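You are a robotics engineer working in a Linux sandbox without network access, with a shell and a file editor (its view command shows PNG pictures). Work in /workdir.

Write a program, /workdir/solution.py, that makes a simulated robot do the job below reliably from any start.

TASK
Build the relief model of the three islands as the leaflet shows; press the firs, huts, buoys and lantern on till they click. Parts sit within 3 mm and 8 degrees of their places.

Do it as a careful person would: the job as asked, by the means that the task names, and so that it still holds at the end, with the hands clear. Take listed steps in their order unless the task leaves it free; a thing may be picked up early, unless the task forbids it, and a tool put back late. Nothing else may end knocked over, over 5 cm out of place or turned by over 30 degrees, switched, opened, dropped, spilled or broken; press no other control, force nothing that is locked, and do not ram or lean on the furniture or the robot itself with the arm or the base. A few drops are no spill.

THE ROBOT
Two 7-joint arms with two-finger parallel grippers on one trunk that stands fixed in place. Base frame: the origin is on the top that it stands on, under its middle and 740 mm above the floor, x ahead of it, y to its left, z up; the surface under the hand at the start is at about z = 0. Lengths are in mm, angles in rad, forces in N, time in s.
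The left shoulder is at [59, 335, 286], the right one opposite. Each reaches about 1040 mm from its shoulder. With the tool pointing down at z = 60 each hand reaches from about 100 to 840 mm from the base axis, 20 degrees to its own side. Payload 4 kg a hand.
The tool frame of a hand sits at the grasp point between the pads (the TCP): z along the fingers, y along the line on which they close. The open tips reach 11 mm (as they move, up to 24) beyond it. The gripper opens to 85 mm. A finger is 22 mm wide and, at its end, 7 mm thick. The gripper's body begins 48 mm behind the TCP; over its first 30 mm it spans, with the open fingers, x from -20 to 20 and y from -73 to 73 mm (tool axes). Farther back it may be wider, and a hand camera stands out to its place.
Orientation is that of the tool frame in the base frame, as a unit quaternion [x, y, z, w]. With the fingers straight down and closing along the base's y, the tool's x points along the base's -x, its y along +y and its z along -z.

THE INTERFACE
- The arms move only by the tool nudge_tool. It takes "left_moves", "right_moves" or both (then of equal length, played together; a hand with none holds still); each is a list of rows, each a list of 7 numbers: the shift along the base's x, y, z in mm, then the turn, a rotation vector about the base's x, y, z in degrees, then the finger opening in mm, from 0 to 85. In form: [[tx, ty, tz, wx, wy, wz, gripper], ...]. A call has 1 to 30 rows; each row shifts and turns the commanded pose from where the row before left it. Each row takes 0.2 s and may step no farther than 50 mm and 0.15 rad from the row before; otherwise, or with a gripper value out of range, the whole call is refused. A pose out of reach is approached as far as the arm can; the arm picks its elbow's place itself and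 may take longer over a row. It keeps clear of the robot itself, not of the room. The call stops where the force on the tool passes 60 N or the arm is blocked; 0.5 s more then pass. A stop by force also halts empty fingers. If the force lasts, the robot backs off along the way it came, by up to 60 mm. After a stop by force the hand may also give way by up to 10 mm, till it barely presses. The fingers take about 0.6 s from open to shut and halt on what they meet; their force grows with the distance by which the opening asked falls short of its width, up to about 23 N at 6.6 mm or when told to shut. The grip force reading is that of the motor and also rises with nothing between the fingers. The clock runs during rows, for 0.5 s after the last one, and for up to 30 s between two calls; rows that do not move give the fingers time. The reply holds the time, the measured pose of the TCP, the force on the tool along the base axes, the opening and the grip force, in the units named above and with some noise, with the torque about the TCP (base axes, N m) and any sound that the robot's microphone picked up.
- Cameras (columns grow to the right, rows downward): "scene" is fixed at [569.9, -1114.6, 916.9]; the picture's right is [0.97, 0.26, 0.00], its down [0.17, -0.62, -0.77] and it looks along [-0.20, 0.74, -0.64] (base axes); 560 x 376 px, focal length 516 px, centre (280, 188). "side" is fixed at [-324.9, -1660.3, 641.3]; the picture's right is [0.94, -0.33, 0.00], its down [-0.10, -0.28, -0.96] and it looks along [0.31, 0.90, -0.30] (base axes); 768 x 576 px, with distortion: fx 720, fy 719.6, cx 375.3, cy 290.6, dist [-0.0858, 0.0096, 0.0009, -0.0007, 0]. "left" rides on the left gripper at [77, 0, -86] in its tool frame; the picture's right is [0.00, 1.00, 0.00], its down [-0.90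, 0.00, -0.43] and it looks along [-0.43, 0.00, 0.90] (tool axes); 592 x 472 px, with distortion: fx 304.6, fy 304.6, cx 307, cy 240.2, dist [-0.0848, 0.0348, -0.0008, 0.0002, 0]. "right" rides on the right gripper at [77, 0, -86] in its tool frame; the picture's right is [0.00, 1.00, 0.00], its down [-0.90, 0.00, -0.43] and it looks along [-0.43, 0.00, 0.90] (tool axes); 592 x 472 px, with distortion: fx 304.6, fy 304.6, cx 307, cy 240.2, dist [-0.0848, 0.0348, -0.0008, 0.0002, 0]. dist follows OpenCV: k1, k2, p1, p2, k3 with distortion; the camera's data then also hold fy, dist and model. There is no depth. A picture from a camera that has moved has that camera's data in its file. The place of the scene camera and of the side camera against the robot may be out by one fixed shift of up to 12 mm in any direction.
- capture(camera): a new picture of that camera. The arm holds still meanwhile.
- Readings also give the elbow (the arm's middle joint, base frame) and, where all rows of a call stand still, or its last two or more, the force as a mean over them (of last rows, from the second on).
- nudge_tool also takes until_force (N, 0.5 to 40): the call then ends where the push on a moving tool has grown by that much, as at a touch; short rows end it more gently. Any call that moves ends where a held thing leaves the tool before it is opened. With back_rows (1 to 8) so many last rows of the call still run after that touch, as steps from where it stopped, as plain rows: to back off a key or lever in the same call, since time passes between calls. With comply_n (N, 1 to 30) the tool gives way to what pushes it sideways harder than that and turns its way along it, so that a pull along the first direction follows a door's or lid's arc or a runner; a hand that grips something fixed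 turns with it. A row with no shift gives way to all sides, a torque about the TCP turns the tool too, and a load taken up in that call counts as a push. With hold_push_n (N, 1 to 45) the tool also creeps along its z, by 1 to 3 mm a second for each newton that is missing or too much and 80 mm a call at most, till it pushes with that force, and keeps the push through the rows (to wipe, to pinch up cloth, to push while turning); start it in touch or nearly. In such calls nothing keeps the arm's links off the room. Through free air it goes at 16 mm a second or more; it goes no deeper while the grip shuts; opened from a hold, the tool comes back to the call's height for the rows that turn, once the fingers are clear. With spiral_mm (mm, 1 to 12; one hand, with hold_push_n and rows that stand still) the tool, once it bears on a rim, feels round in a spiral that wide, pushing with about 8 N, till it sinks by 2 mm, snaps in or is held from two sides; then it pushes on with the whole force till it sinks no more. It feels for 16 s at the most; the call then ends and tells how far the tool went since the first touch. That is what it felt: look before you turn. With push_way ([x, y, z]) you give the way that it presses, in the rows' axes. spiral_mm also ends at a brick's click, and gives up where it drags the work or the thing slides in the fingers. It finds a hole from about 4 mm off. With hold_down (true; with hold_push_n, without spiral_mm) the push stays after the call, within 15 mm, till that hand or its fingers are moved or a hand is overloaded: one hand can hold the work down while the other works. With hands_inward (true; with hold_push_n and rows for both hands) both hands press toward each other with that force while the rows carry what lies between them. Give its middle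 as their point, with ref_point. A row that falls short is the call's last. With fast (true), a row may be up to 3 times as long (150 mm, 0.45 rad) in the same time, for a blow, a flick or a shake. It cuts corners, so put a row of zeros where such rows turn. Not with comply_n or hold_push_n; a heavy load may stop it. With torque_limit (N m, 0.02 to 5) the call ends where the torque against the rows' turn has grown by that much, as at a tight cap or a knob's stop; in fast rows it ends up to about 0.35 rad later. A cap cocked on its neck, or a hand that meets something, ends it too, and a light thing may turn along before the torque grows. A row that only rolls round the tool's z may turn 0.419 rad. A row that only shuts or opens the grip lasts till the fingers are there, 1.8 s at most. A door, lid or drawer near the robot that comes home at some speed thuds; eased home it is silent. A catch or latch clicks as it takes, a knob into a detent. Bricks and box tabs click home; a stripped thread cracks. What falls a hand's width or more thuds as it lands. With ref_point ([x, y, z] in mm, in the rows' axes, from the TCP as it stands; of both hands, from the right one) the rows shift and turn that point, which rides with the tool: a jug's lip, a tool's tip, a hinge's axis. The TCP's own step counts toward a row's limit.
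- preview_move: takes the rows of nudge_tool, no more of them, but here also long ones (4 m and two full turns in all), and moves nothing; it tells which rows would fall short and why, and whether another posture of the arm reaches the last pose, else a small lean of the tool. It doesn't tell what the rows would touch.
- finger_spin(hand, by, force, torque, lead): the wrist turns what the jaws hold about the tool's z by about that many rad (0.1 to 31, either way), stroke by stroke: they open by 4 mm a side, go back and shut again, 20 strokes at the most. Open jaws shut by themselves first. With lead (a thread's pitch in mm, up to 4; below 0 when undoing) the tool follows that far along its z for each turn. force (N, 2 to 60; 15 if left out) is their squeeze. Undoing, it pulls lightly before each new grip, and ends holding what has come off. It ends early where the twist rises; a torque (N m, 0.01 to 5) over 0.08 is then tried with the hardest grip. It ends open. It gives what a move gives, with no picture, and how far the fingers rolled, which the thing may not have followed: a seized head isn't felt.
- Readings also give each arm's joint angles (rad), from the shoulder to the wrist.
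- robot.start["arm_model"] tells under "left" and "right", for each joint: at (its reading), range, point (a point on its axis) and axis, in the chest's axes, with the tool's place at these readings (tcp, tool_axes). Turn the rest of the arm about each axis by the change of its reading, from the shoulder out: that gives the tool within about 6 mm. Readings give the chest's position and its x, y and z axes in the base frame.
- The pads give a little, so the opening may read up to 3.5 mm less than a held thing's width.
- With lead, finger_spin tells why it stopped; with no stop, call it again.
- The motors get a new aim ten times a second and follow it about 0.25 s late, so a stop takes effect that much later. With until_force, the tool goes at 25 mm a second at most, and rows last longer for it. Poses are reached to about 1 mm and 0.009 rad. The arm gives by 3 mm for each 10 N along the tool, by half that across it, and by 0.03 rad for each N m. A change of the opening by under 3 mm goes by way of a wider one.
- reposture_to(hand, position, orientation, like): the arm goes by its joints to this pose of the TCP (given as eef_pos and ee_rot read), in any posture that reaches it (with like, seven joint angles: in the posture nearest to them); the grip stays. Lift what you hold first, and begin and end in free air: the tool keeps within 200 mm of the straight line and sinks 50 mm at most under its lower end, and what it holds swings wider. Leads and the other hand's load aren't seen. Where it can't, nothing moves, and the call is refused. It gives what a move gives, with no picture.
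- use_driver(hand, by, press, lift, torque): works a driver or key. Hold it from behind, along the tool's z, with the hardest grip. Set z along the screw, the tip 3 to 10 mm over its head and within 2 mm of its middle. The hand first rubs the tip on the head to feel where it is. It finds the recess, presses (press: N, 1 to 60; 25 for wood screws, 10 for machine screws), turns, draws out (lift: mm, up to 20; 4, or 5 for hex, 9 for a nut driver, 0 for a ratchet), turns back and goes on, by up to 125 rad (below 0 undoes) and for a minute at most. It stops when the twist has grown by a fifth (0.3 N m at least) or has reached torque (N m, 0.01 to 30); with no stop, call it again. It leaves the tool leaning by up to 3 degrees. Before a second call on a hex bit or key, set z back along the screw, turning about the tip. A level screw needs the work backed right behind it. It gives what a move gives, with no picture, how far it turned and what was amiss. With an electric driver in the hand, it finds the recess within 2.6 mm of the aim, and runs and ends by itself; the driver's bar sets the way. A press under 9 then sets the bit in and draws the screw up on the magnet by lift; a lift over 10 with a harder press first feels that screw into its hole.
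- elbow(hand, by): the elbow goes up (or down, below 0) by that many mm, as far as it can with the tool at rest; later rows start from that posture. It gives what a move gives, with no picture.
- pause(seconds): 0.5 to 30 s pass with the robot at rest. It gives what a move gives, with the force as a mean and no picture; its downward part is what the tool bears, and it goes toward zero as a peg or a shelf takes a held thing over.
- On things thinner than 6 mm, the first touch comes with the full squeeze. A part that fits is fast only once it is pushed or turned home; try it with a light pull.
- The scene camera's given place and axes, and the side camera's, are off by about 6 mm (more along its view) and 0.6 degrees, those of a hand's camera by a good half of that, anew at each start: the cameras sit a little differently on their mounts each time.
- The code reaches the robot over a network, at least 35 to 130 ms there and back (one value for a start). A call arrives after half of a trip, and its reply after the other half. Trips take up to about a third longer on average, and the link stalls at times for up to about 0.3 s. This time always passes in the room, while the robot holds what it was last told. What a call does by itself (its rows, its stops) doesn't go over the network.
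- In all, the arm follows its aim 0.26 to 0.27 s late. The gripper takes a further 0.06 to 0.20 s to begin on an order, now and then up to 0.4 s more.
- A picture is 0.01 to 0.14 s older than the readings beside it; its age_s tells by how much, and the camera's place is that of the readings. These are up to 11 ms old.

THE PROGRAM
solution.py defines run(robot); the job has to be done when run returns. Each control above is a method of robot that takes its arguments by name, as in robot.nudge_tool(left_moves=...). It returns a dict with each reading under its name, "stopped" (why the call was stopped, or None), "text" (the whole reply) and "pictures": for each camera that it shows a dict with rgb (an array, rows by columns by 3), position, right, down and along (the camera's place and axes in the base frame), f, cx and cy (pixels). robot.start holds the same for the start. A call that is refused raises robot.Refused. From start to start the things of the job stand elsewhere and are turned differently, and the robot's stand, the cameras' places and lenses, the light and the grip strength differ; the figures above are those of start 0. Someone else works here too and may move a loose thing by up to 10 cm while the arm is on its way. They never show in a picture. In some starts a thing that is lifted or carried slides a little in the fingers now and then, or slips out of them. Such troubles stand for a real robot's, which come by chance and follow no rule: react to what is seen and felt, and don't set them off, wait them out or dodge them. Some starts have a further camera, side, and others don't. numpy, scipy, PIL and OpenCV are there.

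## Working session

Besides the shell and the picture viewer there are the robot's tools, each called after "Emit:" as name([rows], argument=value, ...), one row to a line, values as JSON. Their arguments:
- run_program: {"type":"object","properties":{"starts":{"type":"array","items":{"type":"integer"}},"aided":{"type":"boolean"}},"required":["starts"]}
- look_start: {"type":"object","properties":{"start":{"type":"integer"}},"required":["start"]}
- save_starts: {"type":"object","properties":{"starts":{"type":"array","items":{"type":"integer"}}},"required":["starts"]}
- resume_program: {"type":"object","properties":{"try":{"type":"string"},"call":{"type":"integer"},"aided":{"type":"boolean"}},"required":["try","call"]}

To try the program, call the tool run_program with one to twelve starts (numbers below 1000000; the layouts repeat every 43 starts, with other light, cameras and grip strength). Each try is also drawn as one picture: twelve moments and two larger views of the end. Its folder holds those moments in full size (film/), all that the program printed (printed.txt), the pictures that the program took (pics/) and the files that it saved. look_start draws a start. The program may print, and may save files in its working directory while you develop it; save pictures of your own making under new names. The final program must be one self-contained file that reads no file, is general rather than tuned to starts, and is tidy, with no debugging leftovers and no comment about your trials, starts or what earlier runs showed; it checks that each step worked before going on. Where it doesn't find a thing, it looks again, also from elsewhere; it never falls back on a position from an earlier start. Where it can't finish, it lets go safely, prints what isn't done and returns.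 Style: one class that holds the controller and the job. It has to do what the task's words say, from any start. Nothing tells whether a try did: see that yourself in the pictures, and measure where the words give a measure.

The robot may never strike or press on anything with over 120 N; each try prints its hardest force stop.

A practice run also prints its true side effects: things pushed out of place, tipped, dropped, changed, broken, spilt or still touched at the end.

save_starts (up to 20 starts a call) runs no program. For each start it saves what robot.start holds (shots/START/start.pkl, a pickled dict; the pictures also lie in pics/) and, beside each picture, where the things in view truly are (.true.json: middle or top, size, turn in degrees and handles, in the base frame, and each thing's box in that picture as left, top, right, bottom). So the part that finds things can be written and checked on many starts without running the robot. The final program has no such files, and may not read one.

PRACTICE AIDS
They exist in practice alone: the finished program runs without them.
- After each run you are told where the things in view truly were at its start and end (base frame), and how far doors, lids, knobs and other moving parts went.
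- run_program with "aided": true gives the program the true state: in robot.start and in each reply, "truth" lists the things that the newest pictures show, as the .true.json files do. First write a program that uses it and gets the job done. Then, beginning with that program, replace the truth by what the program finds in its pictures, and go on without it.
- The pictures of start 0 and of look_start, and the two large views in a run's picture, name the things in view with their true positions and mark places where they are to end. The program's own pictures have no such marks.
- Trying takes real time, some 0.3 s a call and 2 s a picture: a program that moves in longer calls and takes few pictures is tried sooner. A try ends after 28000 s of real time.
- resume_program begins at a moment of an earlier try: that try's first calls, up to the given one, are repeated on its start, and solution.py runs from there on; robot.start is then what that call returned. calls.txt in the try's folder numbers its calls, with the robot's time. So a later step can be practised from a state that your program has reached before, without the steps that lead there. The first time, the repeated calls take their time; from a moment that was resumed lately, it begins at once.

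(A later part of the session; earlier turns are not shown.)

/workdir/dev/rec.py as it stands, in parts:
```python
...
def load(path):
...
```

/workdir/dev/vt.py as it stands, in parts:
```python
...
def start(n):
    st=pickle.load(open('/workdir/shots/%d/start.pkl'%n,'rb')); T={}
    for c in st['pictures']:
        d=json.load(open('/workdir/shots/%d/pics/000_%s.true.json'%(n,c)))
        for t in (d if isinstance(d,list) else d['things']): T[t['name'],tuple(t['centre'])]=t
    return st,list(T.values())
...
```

View /workdir/view/a.png

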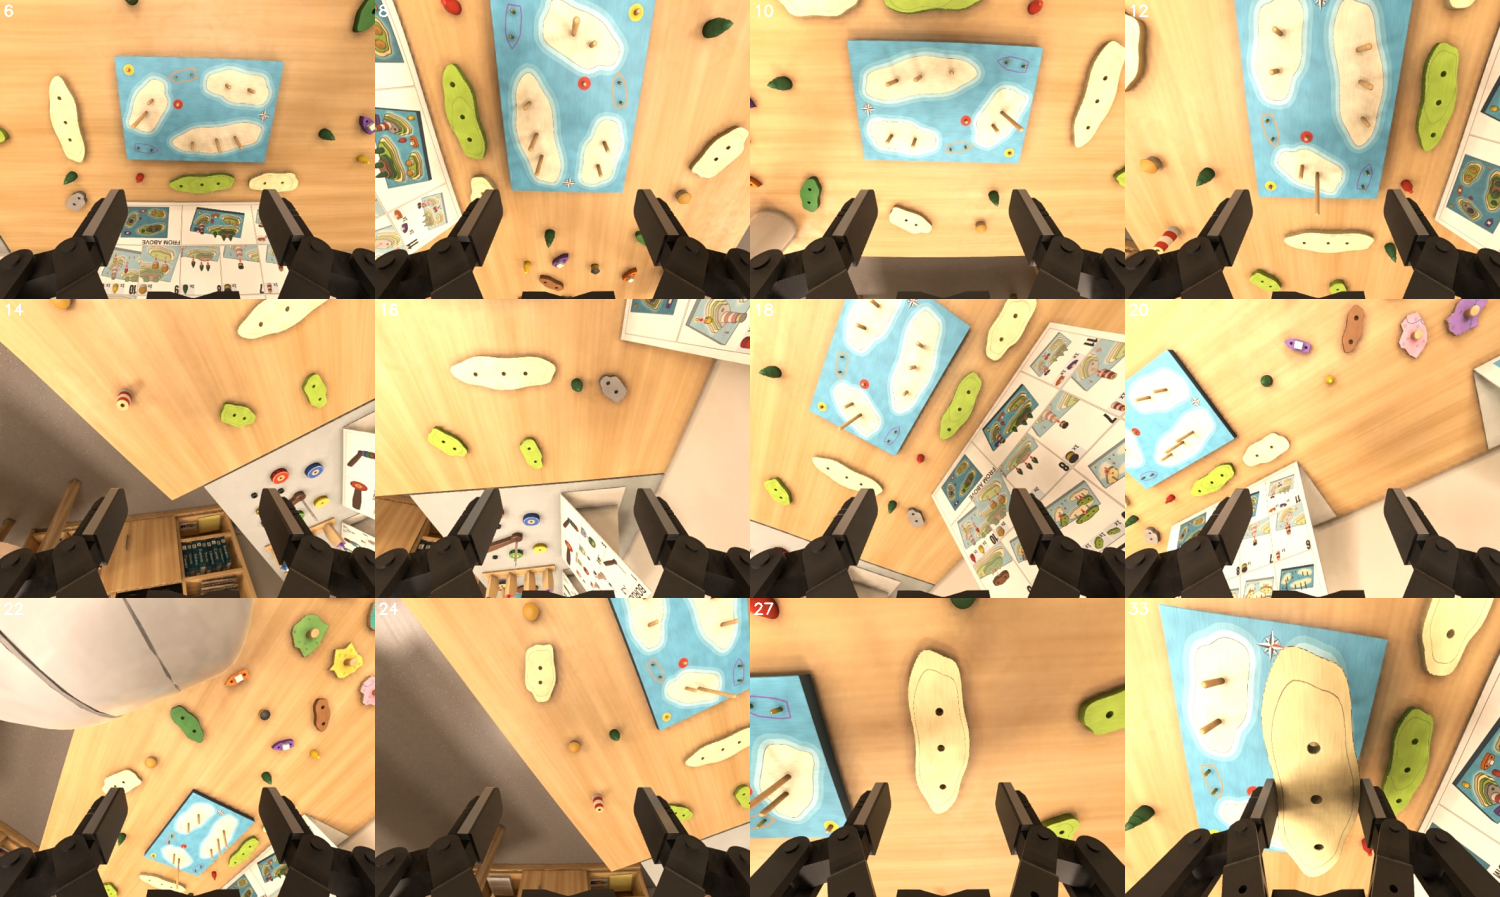

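```bash
cd /workdir; sed -n '/^def table_gain/,/^def make_view/p' src/c_vision.py; sed -n '/^def match_blob/,/^def detect/p' src/d_find.py | tail -n +9; ls shots | wc -l; ls shots | tr '\n' ' '; ls shots/5; cat dev/vt.py | head -40; cat > dev/t8.py <<'P'
import pickle,glob,numpy as np
out=[]
for p in glob.glob('/workdir/shots/*/start.pkl'):
    s=pickle.load(open(p,'rb'))
    for h in ('left','right'):
        im=s['pictures'][h]['rgb'][:280]
        out.append(((im[...,0]>=253).mean().round(2),(im[...,1]>=253).mean().round(2),np.median(im.reshape(-1,3),0),p.split('/')[-2],h))
out.sort(key=lambda o:-o[2][1])
for o in out[:14]+out[-6:]: print(*o)
print(len(out))
P
python3 dev/t8.py
```

```text
def table_gain(rgb):
    """The gains that give the table its usual colour, or None where too little of it shows."""
    logs = np.log(np.asarray(rgb, float)[::4, ::4].reshape(-1, 3) + 1)
    hues = logs - logs[:, [1]]
    table = PALETTE[INK['table']]
    centre = np.log(table / table[1])
    for width in (2.0, 1.4, 1.0, 1.0):
        near = (np.abs(hues - centre) < np.array([0.05, 1, 0.09]) * width).all(1)
        near &= logs[:, 0] > 4.5
        if near.mean() < 0.03:
            return None
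        centre = np.median(hues[near], 0)
    return table / np.exp(np.percentile(logs[near, 1], 70) + centre)


def make_view(picture, gain):


def table_around(view, match):
    """The share of a match's surroundings that looks like the table."""
    inside = (match.edges.drawn > 0).view(np.uint8)
    around = cv2.dilate(inside, np.ones((15, 15))) > cv2.dilate(inside, np.ones((5, 5)))
    around &= view.hidden == 0
    return colour_mask(view, 'table')[around].mean() if around.any() else 0.0


def in_sight(view, shape, pose):
    pixels = project(view, apply(pose, shape.skin))
    return distance(pose, view.pose) < SIGHT and is_hidden(view.hidden, pixels).mean() < 0.45


def is_gone(view, shape, pose):
    """Whether the view shows neither the part's key colour nor its edges where it should."""
    if distance(pose, view.pose) > 0.7 * SIGHT or not in_sight(view, shape, pose):
        return False
    drawn = painted(view, [(shape, pose)]) * (view.hidden == 0)
    return ((drawn == INK[shape.key] + 1).sum() > 0.2 * (drawn > 0).sum()
            and colour_mask(view, shape.key)[drawn > 0].mean() < 0.03
            and fit_resting(view, shape, pose).score < 0.4)


def find_board(view, board):
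    """The pose at which the board's blue best covers the blue in the view, and how well."""
    cell = 6.0
    grid = lattice(np.arange(-100, 760, cell), np.arange(-1250, 850, cell), BOARD_TOP)
    pixels = project(view, grid)
    seen = sample(view.hidden, pixels, cv2.INTER_NEAREST, 1) == 0
    blue = seen * (sample(colour_mask(view, 'sea').astype(np.float32), pixels) * 2 - 1)
    above = Record(pose=frame((0, 0, 1e5), turn=DOWNWARD @ spin((0, 0, np.pi))), lens=np.zeros(5),
                   focal=np.full(2, 1e5 / cell), centre=np.full(2, 32.0))
    best = (-1.0, None)
    for yaw in range(0, 360, 5):
        drawn = paint(above, board, frame(yaw=yaw), np.zeros((65, 65), np.uint8))[::-1]
        water = (drawn == INK['sea'] + 1).astype(np.float32)
        land = np.where(drawn, drawn == INK['beach'] + 1, cv2.dilate(drawn, np.ones((7, 7))) > 0)
        pattern = (water / water.sum() - land / land.sum()).astype(np.float32) / 2
        _, score, _, (x, y) = cv2.minMaxLoc(cv2.matchTemplate(blue, pattern, cv2.TM_CCORR))
        if score > best[0]:
            best = (score, frame(grid[y + 32, x + 32] * (1, 1, 0), yaw))
    return best


def detect(view, shapes, explained):
49
0 1 10 11 12 13 14 15 16 17 18 19 2 20 21 22 23 24 25 26 27 28 29 3 30 31 32 33 34 35 36 37 38 39 4 40 41 42 43 44 45 5 55 6 7 8 86 9 98 pics
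start.pkl
import sys,time; sys.path.insert(0,'/workdir/dev')
from cam import grid,save,pickle
from sol import *
np.set_printoptions(precision=2,suppress=True,linewidth=170)
NOM=frame((76.64,0,-86.2),turn=Rotation.from_matrix(np.array([[0,1,0],[-.9032,0,-.4293],[-.4293,0,.9032]]).T).as_matrix())
MOUNT=NOM@frame((2.568,-.6,-2.387),turn=spin(np.array([.677,6.02,.333])*1e-3))
def mv(p):
    g=table_gain(p['rgb']); return make_view(p,np.ones(3) if g is None else g)
def shot(s):
    v=mv(s['pic']); h=s['hand']
    v.tool=frame(s['read'][h+'_eef_pos'],turn=(v.pose@inverse(NOM))[:3,:3]); v.pose=v.tool@MOUNT; v.width=s['read'][h+'_width']; return v
def overlay(v,shape,pose,size=None,zoom=4,hidden=None,text='',out=None):
    c=project(v,apply(pose,shape.middle)); uv=project(v,apply(pose,shape.vertices))
    size=size or int(np.abs(uv-c).max()+8); zoom=(out or 300)/(2*size)
    A=np.array([[zoom,0,-(c[0]-size)*zoom],[0,zoom,-(c[1]-size)*zoom]])
    im=cv2.warpAffine(np.clip(v.image,0,255).astype(np.uint8),A,(out or 300,)*2,flags=cv2.INTER_CUBIC)
    e=visible_edges(v,shape,pose,True)
    if len(e.points)>0:
        trace_edges(e,2)
        for p,f,w in zip(e.pixels,e.found,e.weights):
            cv2.circle(im,tuple(((A@np.r_[p,1])*16).astype(int)),14,(0,255,255) if w>.5 and np.linalg.norm(p-f)<.9 else (255,0,255),-1,cv2.LINE_AA,4)
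    cv2.putText(im,text,(3,14),0,.45,(255,255,255),1); return im

import json
def start(n):
    st=pickle.load(open('/workdir/shots/%d/start.pkl'%n,'rb')); T={}
    for c in st['pictures']:
        d=json.load(open('/workdir/shots/%d/pics/000_%s.true.json'%(n,c)))
        for t in (d if isinstance(d,list) else d['things']): T[t['name'],tuple(t['centre'])]=t
    return st,list(T.values())
def kindof(n):
    n=n.replace(' layer','').replace('model ','').replace('lighthouse ','')
    for k in ('hut','lantern'):
        if k in n: return k
    return n
def sview(st,h):
    v=mv(st['pictures'][h])
    if h in('left','right'): hide_fingers(v,v.pose@inverse(CAMERA_IN_TOOL),85)
    return v
from rec import load,Replay,End
0.12 0.05 [223. 179. 111.] 30 right
0.06 0.01 [219. 174. 119.] 18 left
0.08 0.01 [209. 173. 114.] 23 left
0.11 0.01 [219. 173. 112.] 5 left
0.13 0.02 [215. 172. 113.] 17 left
0.16 0.04 [213. 171. 110.] 8 right
0.07 0.0 [224. 171. 104.] 19 right
0.1 0.01 [217. 169. 111.] 21 left
0.19 0.0 [232. 168. 102.] 33 left
0.04 0.0 [211. 167. 110.] 55 left
0.09 0.0 [217. 166. 112.] 98 left
0.11 0.0 [212. 166. 107.] 2 left
0.07 0.0 [217. 166. 102.] 24 left
0.05 0.0 [202. 165. 105.] 42 left
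0.0 0.0 [168. 130.  79.] 30 left
0.0 0.0 [162. 130.  78.] 0 right
0.0 0.0 [170. 129.  79.] 2 right
0.0 0.0 [169. 128.  78.] 6 left
0.0 0.0 [159. 124.  80.] 34 right
0.0 0.0 [148. 118.  74.] 0 left
98
```

```bash
cd /workdir; ls; ls runs | tail -15; wc -l src/*; cat build.sh
```

```text
build.sh
dev
pics
runs
shots
solution.py
src
start0
view
027_start221
027_start222
028_start218
029_start223
029_start224
029_start225
029_start226
029_start227
029_start228
029_start229
029_start230
029_start231
029_start232
029_start233
029_start234
    87 src/a_head.py
   231 src/b_kit.py
   239 src/c_vision.py
   243 src/d_find.py
   191 src/e_arm.py
   230 src/f_plan.py
  1063 src/g_builder.py
    52 src/outlines.txt
  2336 total
#!/bin/bash
cd /workdir/src
python3 - <<'P'
import glob,re
s='\n\n'.join(open(f).read().strip('\n')+'\n' for f in sorted(glob.glob('?_*.py')))
s=s.replace('#OUTLINES\n',open('outlines.txt').read())
open('/workdir/dev/sol.py','w').write(s)
s=re.sub(r'    def debug\(.*\n.*\n\n','',s)
s=re.sub(r' *self\.debug\(.*\n','',s)
s=s.replace(", self.reading['clock'], self.robot.n)",")")
open('/workdir/dev/final.py','w').write(s)
compile(s,'final','exec')
for i,l in enumerate(s.split('\n')):
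    if len(l)>100 or 'debug' in l or 'robot.n)' in l: print(i+1,len(l),l.strip()[:70])
P
```

```bash
cd /workdir; cat src/c_vision.py
```

```text
# ---------------------------------------------------------------- pictures

def table_gain(rgb):
    """The gains that give the table its usual colour, or None where too little of it shows."""
    logs = np.log(np.asarray(rgb, float)[::4, ::4].reshape(-1, 3) + 1)
    hues = logs - logs[:, [1]]
    table = PALETTE[INK['table']]
    centre = np.log(table / table[1])
    for width in (2.0, 1.4, 1.0, 1.0):
        near = (np.abs(hues - centre) < np.array([0.05, 1, 0.09]) * width).all(1)
        near &= logs[:, 0] > 4.5
        if near.mean() < 0.03:
            return None
        centre = np.median(hues[near], 0)
    return table / np.exp(np.percentile(logs[near, 1], 70) + centre)


def make_view(picture, gain):
    """A picture with its colours balanced by the gains, and its camera."""
    image = (picture['rgb'] * gain).astype(np.float32)
    axes = np.array([picture['right'], picture['down'], picture['along']]).T
    return Record(image=image, hidden=np.zeros(image.shape[:2], np.uint8),
                  pose=frame(picture['position'], turn=Rotation.from_matrix(axes).as_matrix()),
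                  focal=np.array([picture['f'], picture.get('fy', picture['f'])]),
                  centre=np.array([picture['cx'], picture['cy']]),
                  lens=np.array(picture.get('dist', np.zeros(5)), float))


def distort(view, x, y):
    k1, k2, p1, p2, k3 = view.lens
    r = x * x + y * y
    gain = 1 + r * (k1 + r * (k2 + r * k3))
    return (x * gain + 2 * p1 * x * y + p2 * (r + 2 * x * x),
            y * gain + p1 * (r + 2 * y * y) + 2 * p2 * x * y)


def project(view, points, camera=None):
    """The pixels of points of the base frame."""
    camera = view.pose if camera is None else camera
    local = (points - camera[:3, 3]) @ camera[:3, :3]
    flat = local[..., :2] / np.maximum(local[..., 2:], 1e-3)
    flat = flat / np.maximum(np.linalg.norm(flat, axis=-1, keepdims=True) / 2, 1)
    return np.stack(distort(view, flat[..., 0], flat[..., 1]), -1) * view.focal + view.centre


def cast(view, pixels, z):
    """The points at height z that are seen at the pixels; NaN where there is none."""
    seen = (np.asarray(pixels, float) - view.centre) / view.focal
    flat = seen.copy()
    for _ in range(8):
        flat += seen - np.stack(distort(view, flat[..., 0], flat[..., 1]), -1)
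    rays = np.insert(flat, 2, 1, axis=-1) @ view.pose[:3, :3].T
    drop = np.where(rays[..., 2:] < -0.05, rays[..., 2:], np.nan)
    return view.pose[:3, 3] + rays * (z - view.pose[2, 3]) / drop


def sample(image, pixels, how=cv2.INTER_LINEAR, beyond=0):
    """The image's values at an array of pixels with rows and columns."""
    return cv2.remap(image, np.asarray(pixels, np.float32), None, how, borderValue=(beyond,) * 4)


def is_hidden(mask, pixels):
    return sample(mask, pixels[None], cv2.INTER_NEAREST, 1)[0] > 0


def mismatch(rgb, colour, darkest=0.15):
    """How far colours are from a colour in any shade, in units of their usual scatter.

    Shade may be neutral, or warm where the light comes off the table.
    """
    shade = (rgb * colour).sum(-1) / np.maximum((colour * colour).sum(-1), 1)
    expected = colour * np.clip(shade, darkest, 1.3)[..., None]
    warmer = expected * WARM_SHADE * np.clip(2.2 * (1 - shade), 0, 1)[..., None]
    along = ((rgb - expected) * warmer).sum(-1) / np.maximum((warmer * warmer).sum(-1), 1e-3)
    expected = expected + warmer * np.clip(along, 0, 1)[..., None]
    purity = 1 - colour.min(-1) / np.maximum(colour.max(-1), 1)
    scatter = 4 + np.linalg.norm(expected, axis=-1) * (0.02 + 0.05 * purity ** 2)
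    return np.linalg.norm(rgb - expected, axis=-1) / scatter


def likeness(rgb, inks):
    return np.where(inks == INK['any'], 1, 1 / (1 + (mismatch(rgb, PALETTE[inks]) / 2) ** 4))


def facing(view, shape, pose):
    eye = apply(inverse(pose), view.pose[:3, 3])
    return ((eye - shape.centres) * shape.normals).sum(1) > 0, eye


def paint(view, shape, pose, canvas):
    """Draws the shape with the numbers of its colours, plus one."""
    front, eye = facing(view, shape, pose)
    pixels = np.round(project(view, apply(pose, shape.vertices)) * 8).astype(np.int32)
    is_cap = np.diff(shape.starts) > 4
    order = np.lexsort((-np.linalg.norm(shape.centres - eye, axis=1), is_cap, shape.ranks))
    for face in order[front[order]]:
        cv2.fillPoly(canvas, [pixels[shape.starts[face]:shape.starts[face + 1]]],
                     shape.inks[face] + 1, shift=3)
    return canvas


def painted(view, things):
    """A picture of the (shape, pose) pairs, each drawn over the ones before it."""
    canvas = np.zeros_like(view.hidden)
    for shape, pose in things:
        paint(view, shape, pose, canvas)
    return canvas


def covered(view, things):
    """The same view, in which the (shape, pose) pairs count as hidden."""
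    hidden = view.hidden | cv2.dilate(painted(view, things), np.ones((7, 7), np.uint8))
    return Record(**{**vars(view), 'hidden': hidden})


def visible_edges(view, shape, pose, creases):
    """The edge samples that the camera should see, with their pixels and outward normals."""
    edges = shape.edges
    front, _ = facing(view, shape, pose)
    rim = front[edges.face] & ~front[edges.other]
    crease = front[edges.face] & front[edges.other] & edges.crease
    chosen = np.flatnonzero(rim | (crease & (creases | (edges.inner != edges.outer))))
    points = edges.points[chosen]
    pixels = project(view, apply(pose, points))
    along = unit(project(view, apply(pose, points + 0.1 * edges.tangents[chosen])) - pixels)
    normals = np.c_[-along[:, 1], along[:, 0]]
    drawn, hidden = painted(view, [(shape, pose)]), view.hidden
    within, without = (sample(drawn, (pixels + side * normals)[None], cv2.INTER_NEAREST)[0]
                       for side in (-1.3, 1.8))
    inner = edges.inner[chosen]
    outer = np.where(rim[chosen], np.maximum(without.astype(int) - 1, 0), edges.outer[chosen])
    printed = (edges.face == edges.other)[chosen]
    keep = (within == inner + 1) & np.where(rim[chosen], outer != inner,
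                                            printed | (without == outer + 1))
    count = (keep | is_hidden(np.zeros_like(hidden), pixels)).sum()
    keep &= ~is_hidden(hidden, pixels - 2 * normals) & ~is_hidden(hidden, pixels + 2 * normals)
    return Record(view=view, points=points[keep], pixels=pixels[keep], normals=normals[keep],
                  inner=inner[keep], outer=outer[keep], drawn=drawn,
                  share=keep.sum() / max(count, 1))


def trace_edges(edges, reach):
    """Looks along each edge's normal for the step in colour; adds where it is and how clear."""
    steps = np.arange(-reach - 2.5, reach + 2.6, 0.5)
    rgb = sample(edges.view.image, edges.pixels[:, None] + edges.normals[:, None] * steps[:, None],
                 cv2.INTER_CUBIC)
    change = np.linalg.norm(rgb[:, 4:] - rgb[:, :-4], axis=2)[:, 2:-2]
    light = np.linalg.norm(rgb, axis=2)
    contrast = change / (np.maximum(light[:, 6:-2], light[:, 2:-6]) + 40)
    inner, outer = edges.inner[:, None], edges.outer[:, None]
    own = likeness(rgb, inner)
    beyond = np.where(outer == INK['any'], 1 - 0.5 * own[:, 8:], likeness(rgb[:, 8:], outer))
    clear = contrast ** 2 / (contrast ** 2 + 0.01) * (0.15 + 0.85 * own[:, :-8] * beyond)
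    peak = (change[:, 1:-1] >= change[:, :-2]) & (change[:, 1:-1] >= change[:, 2:])
    clear = clear[:, 1:-1] * peak
    best = np.argmax(clear * np.exp(-0.5 * (steps[5:-5] / reach) ** 2), axis=1)
    rows = np.arange(len(best))
    before, at, after = (change[rows, best + k] for k in range(3))
    fine = 0.25 * (after - before) / np.maximum(2 * at - before - after, 1e-3)
    offsets = steps[5:-5][best] + np.clip(fine, -0.25, 0.25)
    edges.found = edges.pixels + edges.normals * offsets[:, None]
    edges.weights = np.minimum(clear[rows, best] / 0.25, 1)
    return edges


def edge_errors(edges, pose, camera=None):
    seen = project(edges.view, apply(pose, edges.points), camera)
    return ((seen - edges.found) * edges.normals).sum(1)


def settle(errors, weights, start, spread, scale):
    """One robust Gauss-Newton step on errors(x) in pixels, with x expected within spread of 0."""
    base = errors(start)
    slope = np.array([errors(start + 0.01 * axis) - base for axis in np.eye(len(start))]).T / 0.01
    step = np.zeros(len(start))
    for width in (3 * scale, 2 * scale, scale, scale):
        trust = weights / (1 + ((base + slope @ step) / width) ** 2) ** 2 / max(scale, 0.7) ** 2
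        step = -np.linalg.solve(slope.T * trust @ slope + np.diag(1 / spread ** 2),
                                slope.T * trust @ base + start / spread ** 2)
    return start + step


def fill_of(edges):
    """How well the picture has the colours that the shape should show between its edges."""
    drawn, view = edges.drawn, edges.view
    core = (cv2.erode(drawn, None) == cv2.dilate(drawn, None)) & (drawn > 1) & (view.hidden == 0)
    every = 1 + core.sum() // 3000
    return likeness(view.image[core][::every], drawn[core][::every] - 1).mean() if core.any() else 0


def fit(views, shape, pose, spread, reaches=(6, 4, 2.5, 2), axes=np.eye(3)):
    """Moves the shape from the pose onto its edges in the views and rates the match.

    spread gives the expected errors of the pose along and about the axes, in mm and degrees.
    """
    def posed(x):
        return pivot @ twist(x) @ inverse(pivot) @ pose

    def errors(x):
        moved = posed(x)
        return np.concatenate([edge_errors(edges, moved) for edges in seen])

    pivot = frame(apply(pose, shape.middle), turn=axes)
    step, spread = np.zeros(6), np.array(spread, float)
    for reach in reaches:
        seen = [visible_edges(view, shape, posed(step), reach < 3) for view in views]
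        seen = [trace_edges(edges, reach) for edges in seen if len(edges.points) >= 8]
        if not seen:
            return Record(shape=shape, pose=pose, middle=pivot[:3, 3], score=0.0, share=0.0)
        weights = np.concatenate([edges.weights for edges in seen])
        step = settle(errors, weights, step, spread, reach / 3)
    close = (weights / (1 + (errors(step) / 0.9) ** 4)).mean()
    return Record(shape=shape, pose=posed(step), middle=apply(posed(step), shape.middle),
                  score=close * np.mean([fill_of(edges) for edges in seen]), edges=seen[0],
                  share=sum(edges.share for edges in seen) / len(views))


def best_of(matches):
    return max(matches, key=lambda match: match.score)


def solve_mount(sightings, board, mount):
    """Fits the board's pose and the camera's pose on the tool to the board's edges in some views.

    Returns both poses and the median error, in pixels, of the worst view.
    """
    def poses(x):
        return board @ frame((x[0], x[1], 0), x[2]), mount @ twist(x[3:])

    def errors(x):
        pose, camera = poses(x)
        return [edge_errors(edges, pose, edges.view.tool @ camera) for edges in sightings]

    weights = np.concatenate([edges.weights for edges in sightings])
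    x, spread = np.zeros(9), np.array([20, 20, 5, 3, 3, 3, 0.5, 0.5, 0.5])
    for scale in (10, 4, 1.5, 0.7, 0.7):
        x = settle(lambda x: np.concatenate(errors(x)), weights, x, spread, scale)
    return (*poses(x), max(np.median(np.abs(error)) for error in errors(x)))
```

```bash
cd /workdir; cat src/a_head.py src/d_find.py
```

```text
"""Builds the relief model of the three islands, step by step as the leaflet shows.

Lengths are in mm and poses are 4 x 4 matrices. The functions at the top describe the kit, match
it to pictures and model the arms; the class ReliefBuilder controls the robot and does the job.
"""
from functools import lru_cache
from itertools import islice, product
from types import SimpleNamespace as Record

import cv2
import numpy as np
from scipy import ndimage
from scipy.spatial import ConvexHull, cKDTree
from scipy.spatial.transform import Rotation

UP = np.array([0.0, 0.0, 1.0])


# ---------------------------------------------------------------- poses

def frame(at=(0, 0, 0), yaw=0.0, turn=None):
    """The pose at a point, turned by yaw degrees about z or by the matrix turn."""
    pose = np.eye(4)
    pose[:3, :3] = spin((0, 0, np.radians(yaw))) if turn is None else turn
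    pose[:3, 3] = at
    return pose


def spin(vector):
    return Rotation.from_rotvec(vector).as_matrix()


def spin_vector(turn):
    return Rotation.from_matrix(turn).as_rotvec()


def apply(pose, points):
    return np.asarray(points, float) @ pose[:3, :3].T + pose[:3, 3]


def inverse(pose):
    return frame(-pose[:3, :3].T @ pose[:3, 3], turn=pose[:3, :3].T)


def twist(step):
    """The pose made of a shift (mm) and a rotation vector (degrees)."""
    return frame(step[:3], turn=spin(np.radians(step[3:])))


def shifted(pose, by):
    return frame(pose[:3, 3] + by, turn=pose[:3, :3])


def distance(pose, other):
    return np.linalg.norm(pose[:3, 3] - other[:3, 3])


def angle_between(pose, other):
    return np.degrees(np.linalg.norm(spin_vector(pose[:3, :3] @ other[:3, :3].T)))


def between(pose, goal, step=30.0):
    """Poses on the straight way to the goal, at most step and 6 degrees apart."""
    count = int(max(distance(goal, pose) / step, angle_between(goal, pose) / 6)) + 1
    shift, turn = (goal - pose)[:3, 3], spin_vector(goal[:3, :3] @ pose[:3, :3].T)
    return [frame(pose[:3, 3] + share * shift, turn=spin(share * turn) @ pose[:3, :3])
            for share in np.arange(1, count + 1) / count]


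def tilt_of(pose):
    """The angle in degrees between the pose's z and the vertical."""
    return np.degrees(np.arccos(np.clip(pose[2, 2], -1, 1)))


def heading_of(pose):
    return np.degrees(np.arctan2(pose[1, 0], pose[0, 0]))


def unit(vectors):
    return vectors / np.maximum(np.linalg.norm(vectors, axis=-1, keepdims=True), 1e-9)


def lattice(xs, ys, z):
    """Points at height z, in rows of equal y."""
    x, y = np.meshgrid(xs, ys)
    return np.stack([x, y, np.full(x.shape, float(z))], -1)


# ---------------------------------------------------------------- finding things

# The least and greatest log(red / green), log(blue / green) and log brightness of key colours.
KEY_RANGES = {
    'table': ((0.19, -0.58, 4.0), (0.33, -0.32, 6.0)),
    'sea': ((-0.8, -0.08, 4.0), (-0.18, 0.3, 6.0)),
    'sand': ((-0.08, -0.52, 4.8), (0.19, -0.25, 6.0)),
    'meadow': ((-0.14, -1.25, 4.2), (0.07, -0.68, 5.3)),
    'forest': ((-0.55, -0.95, 3.9), (-0.15, -0.48, 4.9)),
    'hilltop': ((0.335, -0.62, 4.1), (0.48, -0.34, 4.95)),
    'rock': ((0.04, -0.29, 4.35), (0.21, -0.07, 5.2)),
    'fir': ((-0.55, -0.9, 3.0), (0.03, -0.38, 4.5)),
    'red': ((0.68, -0.8, 3.3), (1.5, -0.15, 5.0)),
    'yellow': ((0.14, -1.8, 3.8), (0.39, -0.92, 5.2)),
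    'thatch': ((0.24, -1.05, 4.2), (0.41, -0.62, 5.1)),
    'slate': ((0.02, -0.3, 3.4), (0.23, 0.0, 4.6)),
    'orange': ((0.47, -1.6, 3.7), (0.82, -0.58, 5.1)),
    'purple': ((0.22, 0.05, 3.5), (0.62, 0.65, 5.1)),
}
BROKEN_KEYS = ('red', 'orange', 'purple')
SIGHT = 680.0


def colour_mask(view, key):
    if not hasattr(view, 'hues'):
        red, green, blue = cv2.split(np.log(cv2.GaussianBlur(view.image, (0, 0), 0.7) + 6))
        view.hues = cv2.merge([red - green, blue - green, (red + green + blue) / 3])
    return (cv2.inRange(view.hues, *KEY_RANGES[key]) > 0) & (view.hidden == 0)


def patches(mask, least, gap=1):
    """The pixels of each patch that is least pixels thick; those within the gap count as one."""
    mask = cv2.morphologyEx(mask.view(np.uint8), cv2.MORPH_OPEN, np.ones(least))
    labels = ndimage.label(cv2.dilate(mask, np.ones((gap, gap))))[0] * mask
    for number, box in enumerate(ndimage.find_objects(labels), 1):
        rows, columns = np.nonzero(labels[box] == number)
        if len(rows) >= 10:
            yield np.c_[columns + box[1].start, rows + box[0].start]


def blobs(view, key):
    """The patches of a key colour; where bands or a cabin cut it, the groups of patches."""
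    if key in BROKEN_KEYS:
        return patches(colour_mask(view, key), (2, 1), int(4500 / view.pose[2, 3]) | 1)
    return patches(colour_mask(view, key), (3, 3))


def long_axis(points):
    """The heading in degrees along which the points spread most."""
    _, vectors = np.linalg.eigh(np.cov(points[:, :2].T))
    return np.degrees(np.arctan2(vectors[1, 1], vectors[0, 1]))


def pose_on_blob(view, shape, blob, yaw):
    """The upright pose, turned by yaw, whose key colour covers the blob; None if sizes differ."""
    seen = cast(view, blob.mean(0), shape.middle[2])
    pose = frame(seen, yaw) @ frame(-shape.middle)
    for _ in range(3):
        drawn = (painted(view, [(shape, pose)]) == INK[shape.key] + 1) & (view.hidden == 0)
        if not 0.4 < drawn.sum() / len(blob) < 6.7:
            return None
        error = seen - cast(view, cv2.findNonZero(drawn.view(np.uint8)).mean(0)[0], shape.middle[2])
        if not np.isfinite(error).all():
            return None
        pose = shifted(pose, error)
        if np.linalg.norm(error) < 3:
            break
    return pose


def fit_resting(view, shape, pose):
    """Fits a part whose height and tilt are known."""
    reach = np.clip(1700 / distance(pose, view.pose), 4, 12)
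    spread = (6, 6, 0.01, 0.01, 0.01, 0.01 if shape.turned and pose[2, 2] > 0.99 else 12)
    match = fit([view], shape, pose, spread, (reach, 0.6 * reach, 2.5, 2))
    if 0.2 < match.score < 0.7 and distance(match.pose, pose) > 2:
        match = fit([view], shape, match.pose, spread, (reach, 0.6 * reach, 2.5, 2))
    return match


def match_blob(view, shape, blob):
    """The matches of the shape, upright on the table, to a blob of its key colour."""
    points = cast(view, blob[::1 + len(blob) // 200], shape.middle[2])
    if np.isfinite(points).all() and 0.12 < np.ptp(points, axis=0).max() / shape.size < 1.6:
        for turn in [0] if shape.turned else [0, 180]:
            pose = pose_on_blob(view, shape, blob, long_axis(points) + turn)
            if pose is not None:
                yield fit_resting(view, shape, pose)


def table_around(view, match):
    """The share of a match's surroundings that looks like the table."""
    inside = (match.edges.drawn > 0).view(np.uint8)
    around = cv2.dilate(inside, np.ones((15, 15))) > cv2.dilate(inside, np.ones((5, 5)))
    around &= view.hidden == 0
    return colour_mask(view, 'table')[around].mean() if around.any() else 0.0


def in_sight(view, shape, pose):
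    pixels = project(view, apply(pose, shape.skin))
    return distance(pose, view.pose) < SIGHT and is_hidden(view.hidden, pixels).mean() < 0.45


def is_gone(view, shape, pose):
    """Whether the view shows neither the part's key colour nor its edges where it should."""
    if distance(pose, view.pose) > 0.7 * SIGHT or not in_sight(view, shape, pose):
        return False
    drawn = painted(view, [(shape, pose)]) * (view.hidden == 0)
    return ((drawn == INK[shape.key] + 1).sum() > 0.2 * (drawn > 0).sum()
            and colour_mask(view, shape.key)[drawn > 0].mean() < 0.03
            and fit_resting(view, shape, pose).score < 0.4)


def find_board(view, board):
    """The pose at which the board's blue best covers the blue in the view, and how well."""
    cell = 6.0
    grid = lattice(np.arange(-100, 760, cell), np.arange(-1250, 850, cell), BOARD_TOP)
    pixels = project(view, grid)
    seen = sample(view.hidden, pixels, cv2.INTER_NEAREST, 1) == 0
    blue = seen * (sample(colour_mask(view, 'sea').astype(np.float32), pixels) * 2 - 1)
    above = Record(pose=frame((0, 0, 1e5), turn=DOWNWARD @ spin((0, 0, np.pi))), lens=np.zeros(5),
                   focal=np.full(2, 1e5 / cell), centre=np.full(2, 32.0))
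    best = (-1.0, None)
    for yaw in range(0, 360, 5):
        drawn = paint(above, board, frame(yaw=yaw), np.zeros((65, 65), np.uint8))[::-1]
        water = (drawn == INK['sea'] + 1).astype(np.float32)
        land = np.where(drawn, drawn == INK['beach'] + 1, cv2.dilate(drawn, np.ones((7, 7))) > 0)
        pattern = (water / water.sum() - land / land.sum()).astype(np.float32) / 2
        _, score, _, (x, y) = cv2.minMaxLoc(cv2.matchTemplate(blue, pattern, cv2.TM_CCORR))
        if score > best[0]:
            best = (score, frame(grid[y + 32, x + 32] * (1, 1, 0), yaw))
    return best


def detect(view, shapes, explained):
    """All matches of the shapes, upright on the table, to patches that are not yet explained."""
    table = cv2.blur(colour_mask(view, 'table').astype(np.float32), (25, 25))
    for key in sorted({shape.key for shape in shapes}):
        for blob in blobs(view, key):
            spot = cast(view, blob.mean(0), LAYER_HEIGHT)
            pixels = blob[:, 1], blob[:, 0]
            if (np.linalg.norm(spot - view.pose[:3, 3]) < SIGHT and table[pixels].max() > 0.25
                    and (explained[pixels] > 0).mean() < 0.7):
                for shape in shapes:
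                    if shape.key == key:
                        yield from match_blob(view, shape, blob)


def expected_in(view, things):
    """How well the colour of each pixel is accounted for by the table and the things on it."""
    canvas, expected = painted(view, things), np.zeros(view.hidden.shape, np.float32)
    canvas[canvas == 0] = INK['table'] + 1
    for ink in np.unique(canvas) - 1:
        near = cv2.dilate((canvas == ink + 1).view(np.uint8), np.ones((5, 5))) > 0
        if ink == INK['table']:
            near &= ~colour_mask(view, 'sand')
        expected[near] = np.maximum(expected[near], likeness(view.image[near], ink))
    return expected


def strays(view, shape, things):
    """The places where the view shows the shape's colours although none of the things has them.

    Each comes with the area that shows, as a share of what the whole part would cover.
    """
    own = np.max([likeness(view.image, ink) for ink in set(shape.dots.inks)], axis=0)
    amiss = ((own > 0.5) | colour_mask(view, shape.key)) & (expected_in(view, things) < 0.5)
    for blob in patches(amiss & (view.hidden == 0), (3, 3), 7):
        spot = cast(view, blob.mean(0), BOARD_TOP)
        reach = np.linalg.norm(spot - view.pose[:3, 3])
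        share = 5 * len(blob) * (reach / view.focal[0] / shape.size) ** 2
        if reach < SIGHT and 0.06 < share < 5:
            yield spot, share


def guess_poses(views, shape, things, spot, support, count=10):
    """Poses near the spot, turned any way, in which the shape covers colours that are amiss.

    Its lowest point lies between the table and the height support. Many random poses are rated,
    and the best of them are improved by ever smaller random steps.
    """
    def rate(turns, places):
        matrices = turns.as_matrix().astype(np.float32).transpose(0, 2, 1)
        points = (dots.points - shape.middle).astype(np.float32) @ matrices
        resting = -points[..., 2].min(1)
        places[:, :2] = np.clip(places[:, :2], spot[:2] - leeway, spot[:2] + leeway)
        places[:, 2] = np.clip(places[:, 2], resting, resting + support)
        points += places[:, None]
        total = 0
        for view, maps in zip(views, evidence):
            pixels = project(view, points)
            toward = unit(view.pose[:3, 3] - places)
            area = np.maximum(turns.inv().apply(toward) @ dots.normals.T, 0)
            for ink, image in maps.items():
                own = dots.inks == ink
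                total = total + (sample(image, pixels[:, own]) * area[:, own]).sum(1)
        return total

    dots, evidence, leeway = shape.dots, [], 45 + shape.size / 10
    for view in views:
        expected = np.maximum(expected_in(view, things), 0.3) + 0.2 * colour_mask(view, 'table')
        evidence.append({ink: ((likeness(view.image, ink) - expected) * (view.hidden == 0))
                         .astype(np.float32) for ink in set(dots.inks)})
    random = np.random.default_rng(0)
    turns = Rotation.from_quat(random.normal(size=(8000, 4)))
    places = spot + random.normal(size=(8000, 3)) * (10 + shape.size / 8)
    places[:, 2] = random.uniform(0, 75, 8000)
    kept = np.argsort(-rate(turns, places))[:80]
    for stride in np.geomspace(0.5, 0.04, 16):
        parents = np.repeat(kept, 12)
        steps = stride * random.normal(size=(len(parents), 6))
        steps[::12] = 0
        turns = Rotation.from_rotvec(steps[:, 3:]) * turns[parents]
        places = places[parents] + steps[:, :3] * shape.size / 4
        scores = rate(turns, places)
        kept = np.arange(0, len(parents), 12) + scores.reshape(-1, 12).argmax(1)
    poses = []
    for number in kept[np.argsort(-scores[kept])]:
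        pose = frame(places[number], turn=turns[number].as_matrix()) @ frame(-shape.middle)
        axes = [2] if shape.turned else [0, 2]
        if all(distance(pose, other) > 10 or np.abs(pose - other)[:3, axes].max() > 0.25
               for other in poses):
            poses.append(pose)
    return poses[:count]


def locate(views, shape, things, spot):
    """The best match of a part that lies near the spot in any way, on the table or the things."""
    def rested(pose, reaches):
        match = fit(views, shape, pose, (5, 5, 5, 15, 15, 15), reaches)
        foot = apply(match.pose, shape.vertices)[:, 2].min()
        match.score -= 0.02 * np.clip(max(foot - support, -foot) - 2, 0, 8)
        return match

    points = np.vstack([apply(pose, thing.skin) for thing, pose in things])
    near = np.linalg.norm((points - spot)[:, :2], axis=1) < shape.size / 2 + 15
    support = points[near, 2].max(initial=0)
    poses = guess_poses(views, shape, things, spot, support)
    poses += [pose @ frame(shape.middle, turn=spin(np.pi * axis)) @ frame(-shape.middle)
              for pose in poses[:2] for axis in np.eye(3)]
    matches = sorted((rested(pose, (8, 5, 3, 2)) for pose in poses), key=lambda match: -match.score)
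    return best_of(rested(match.pose, (5, 3, 2, 2)) for match in matches[:4])
```

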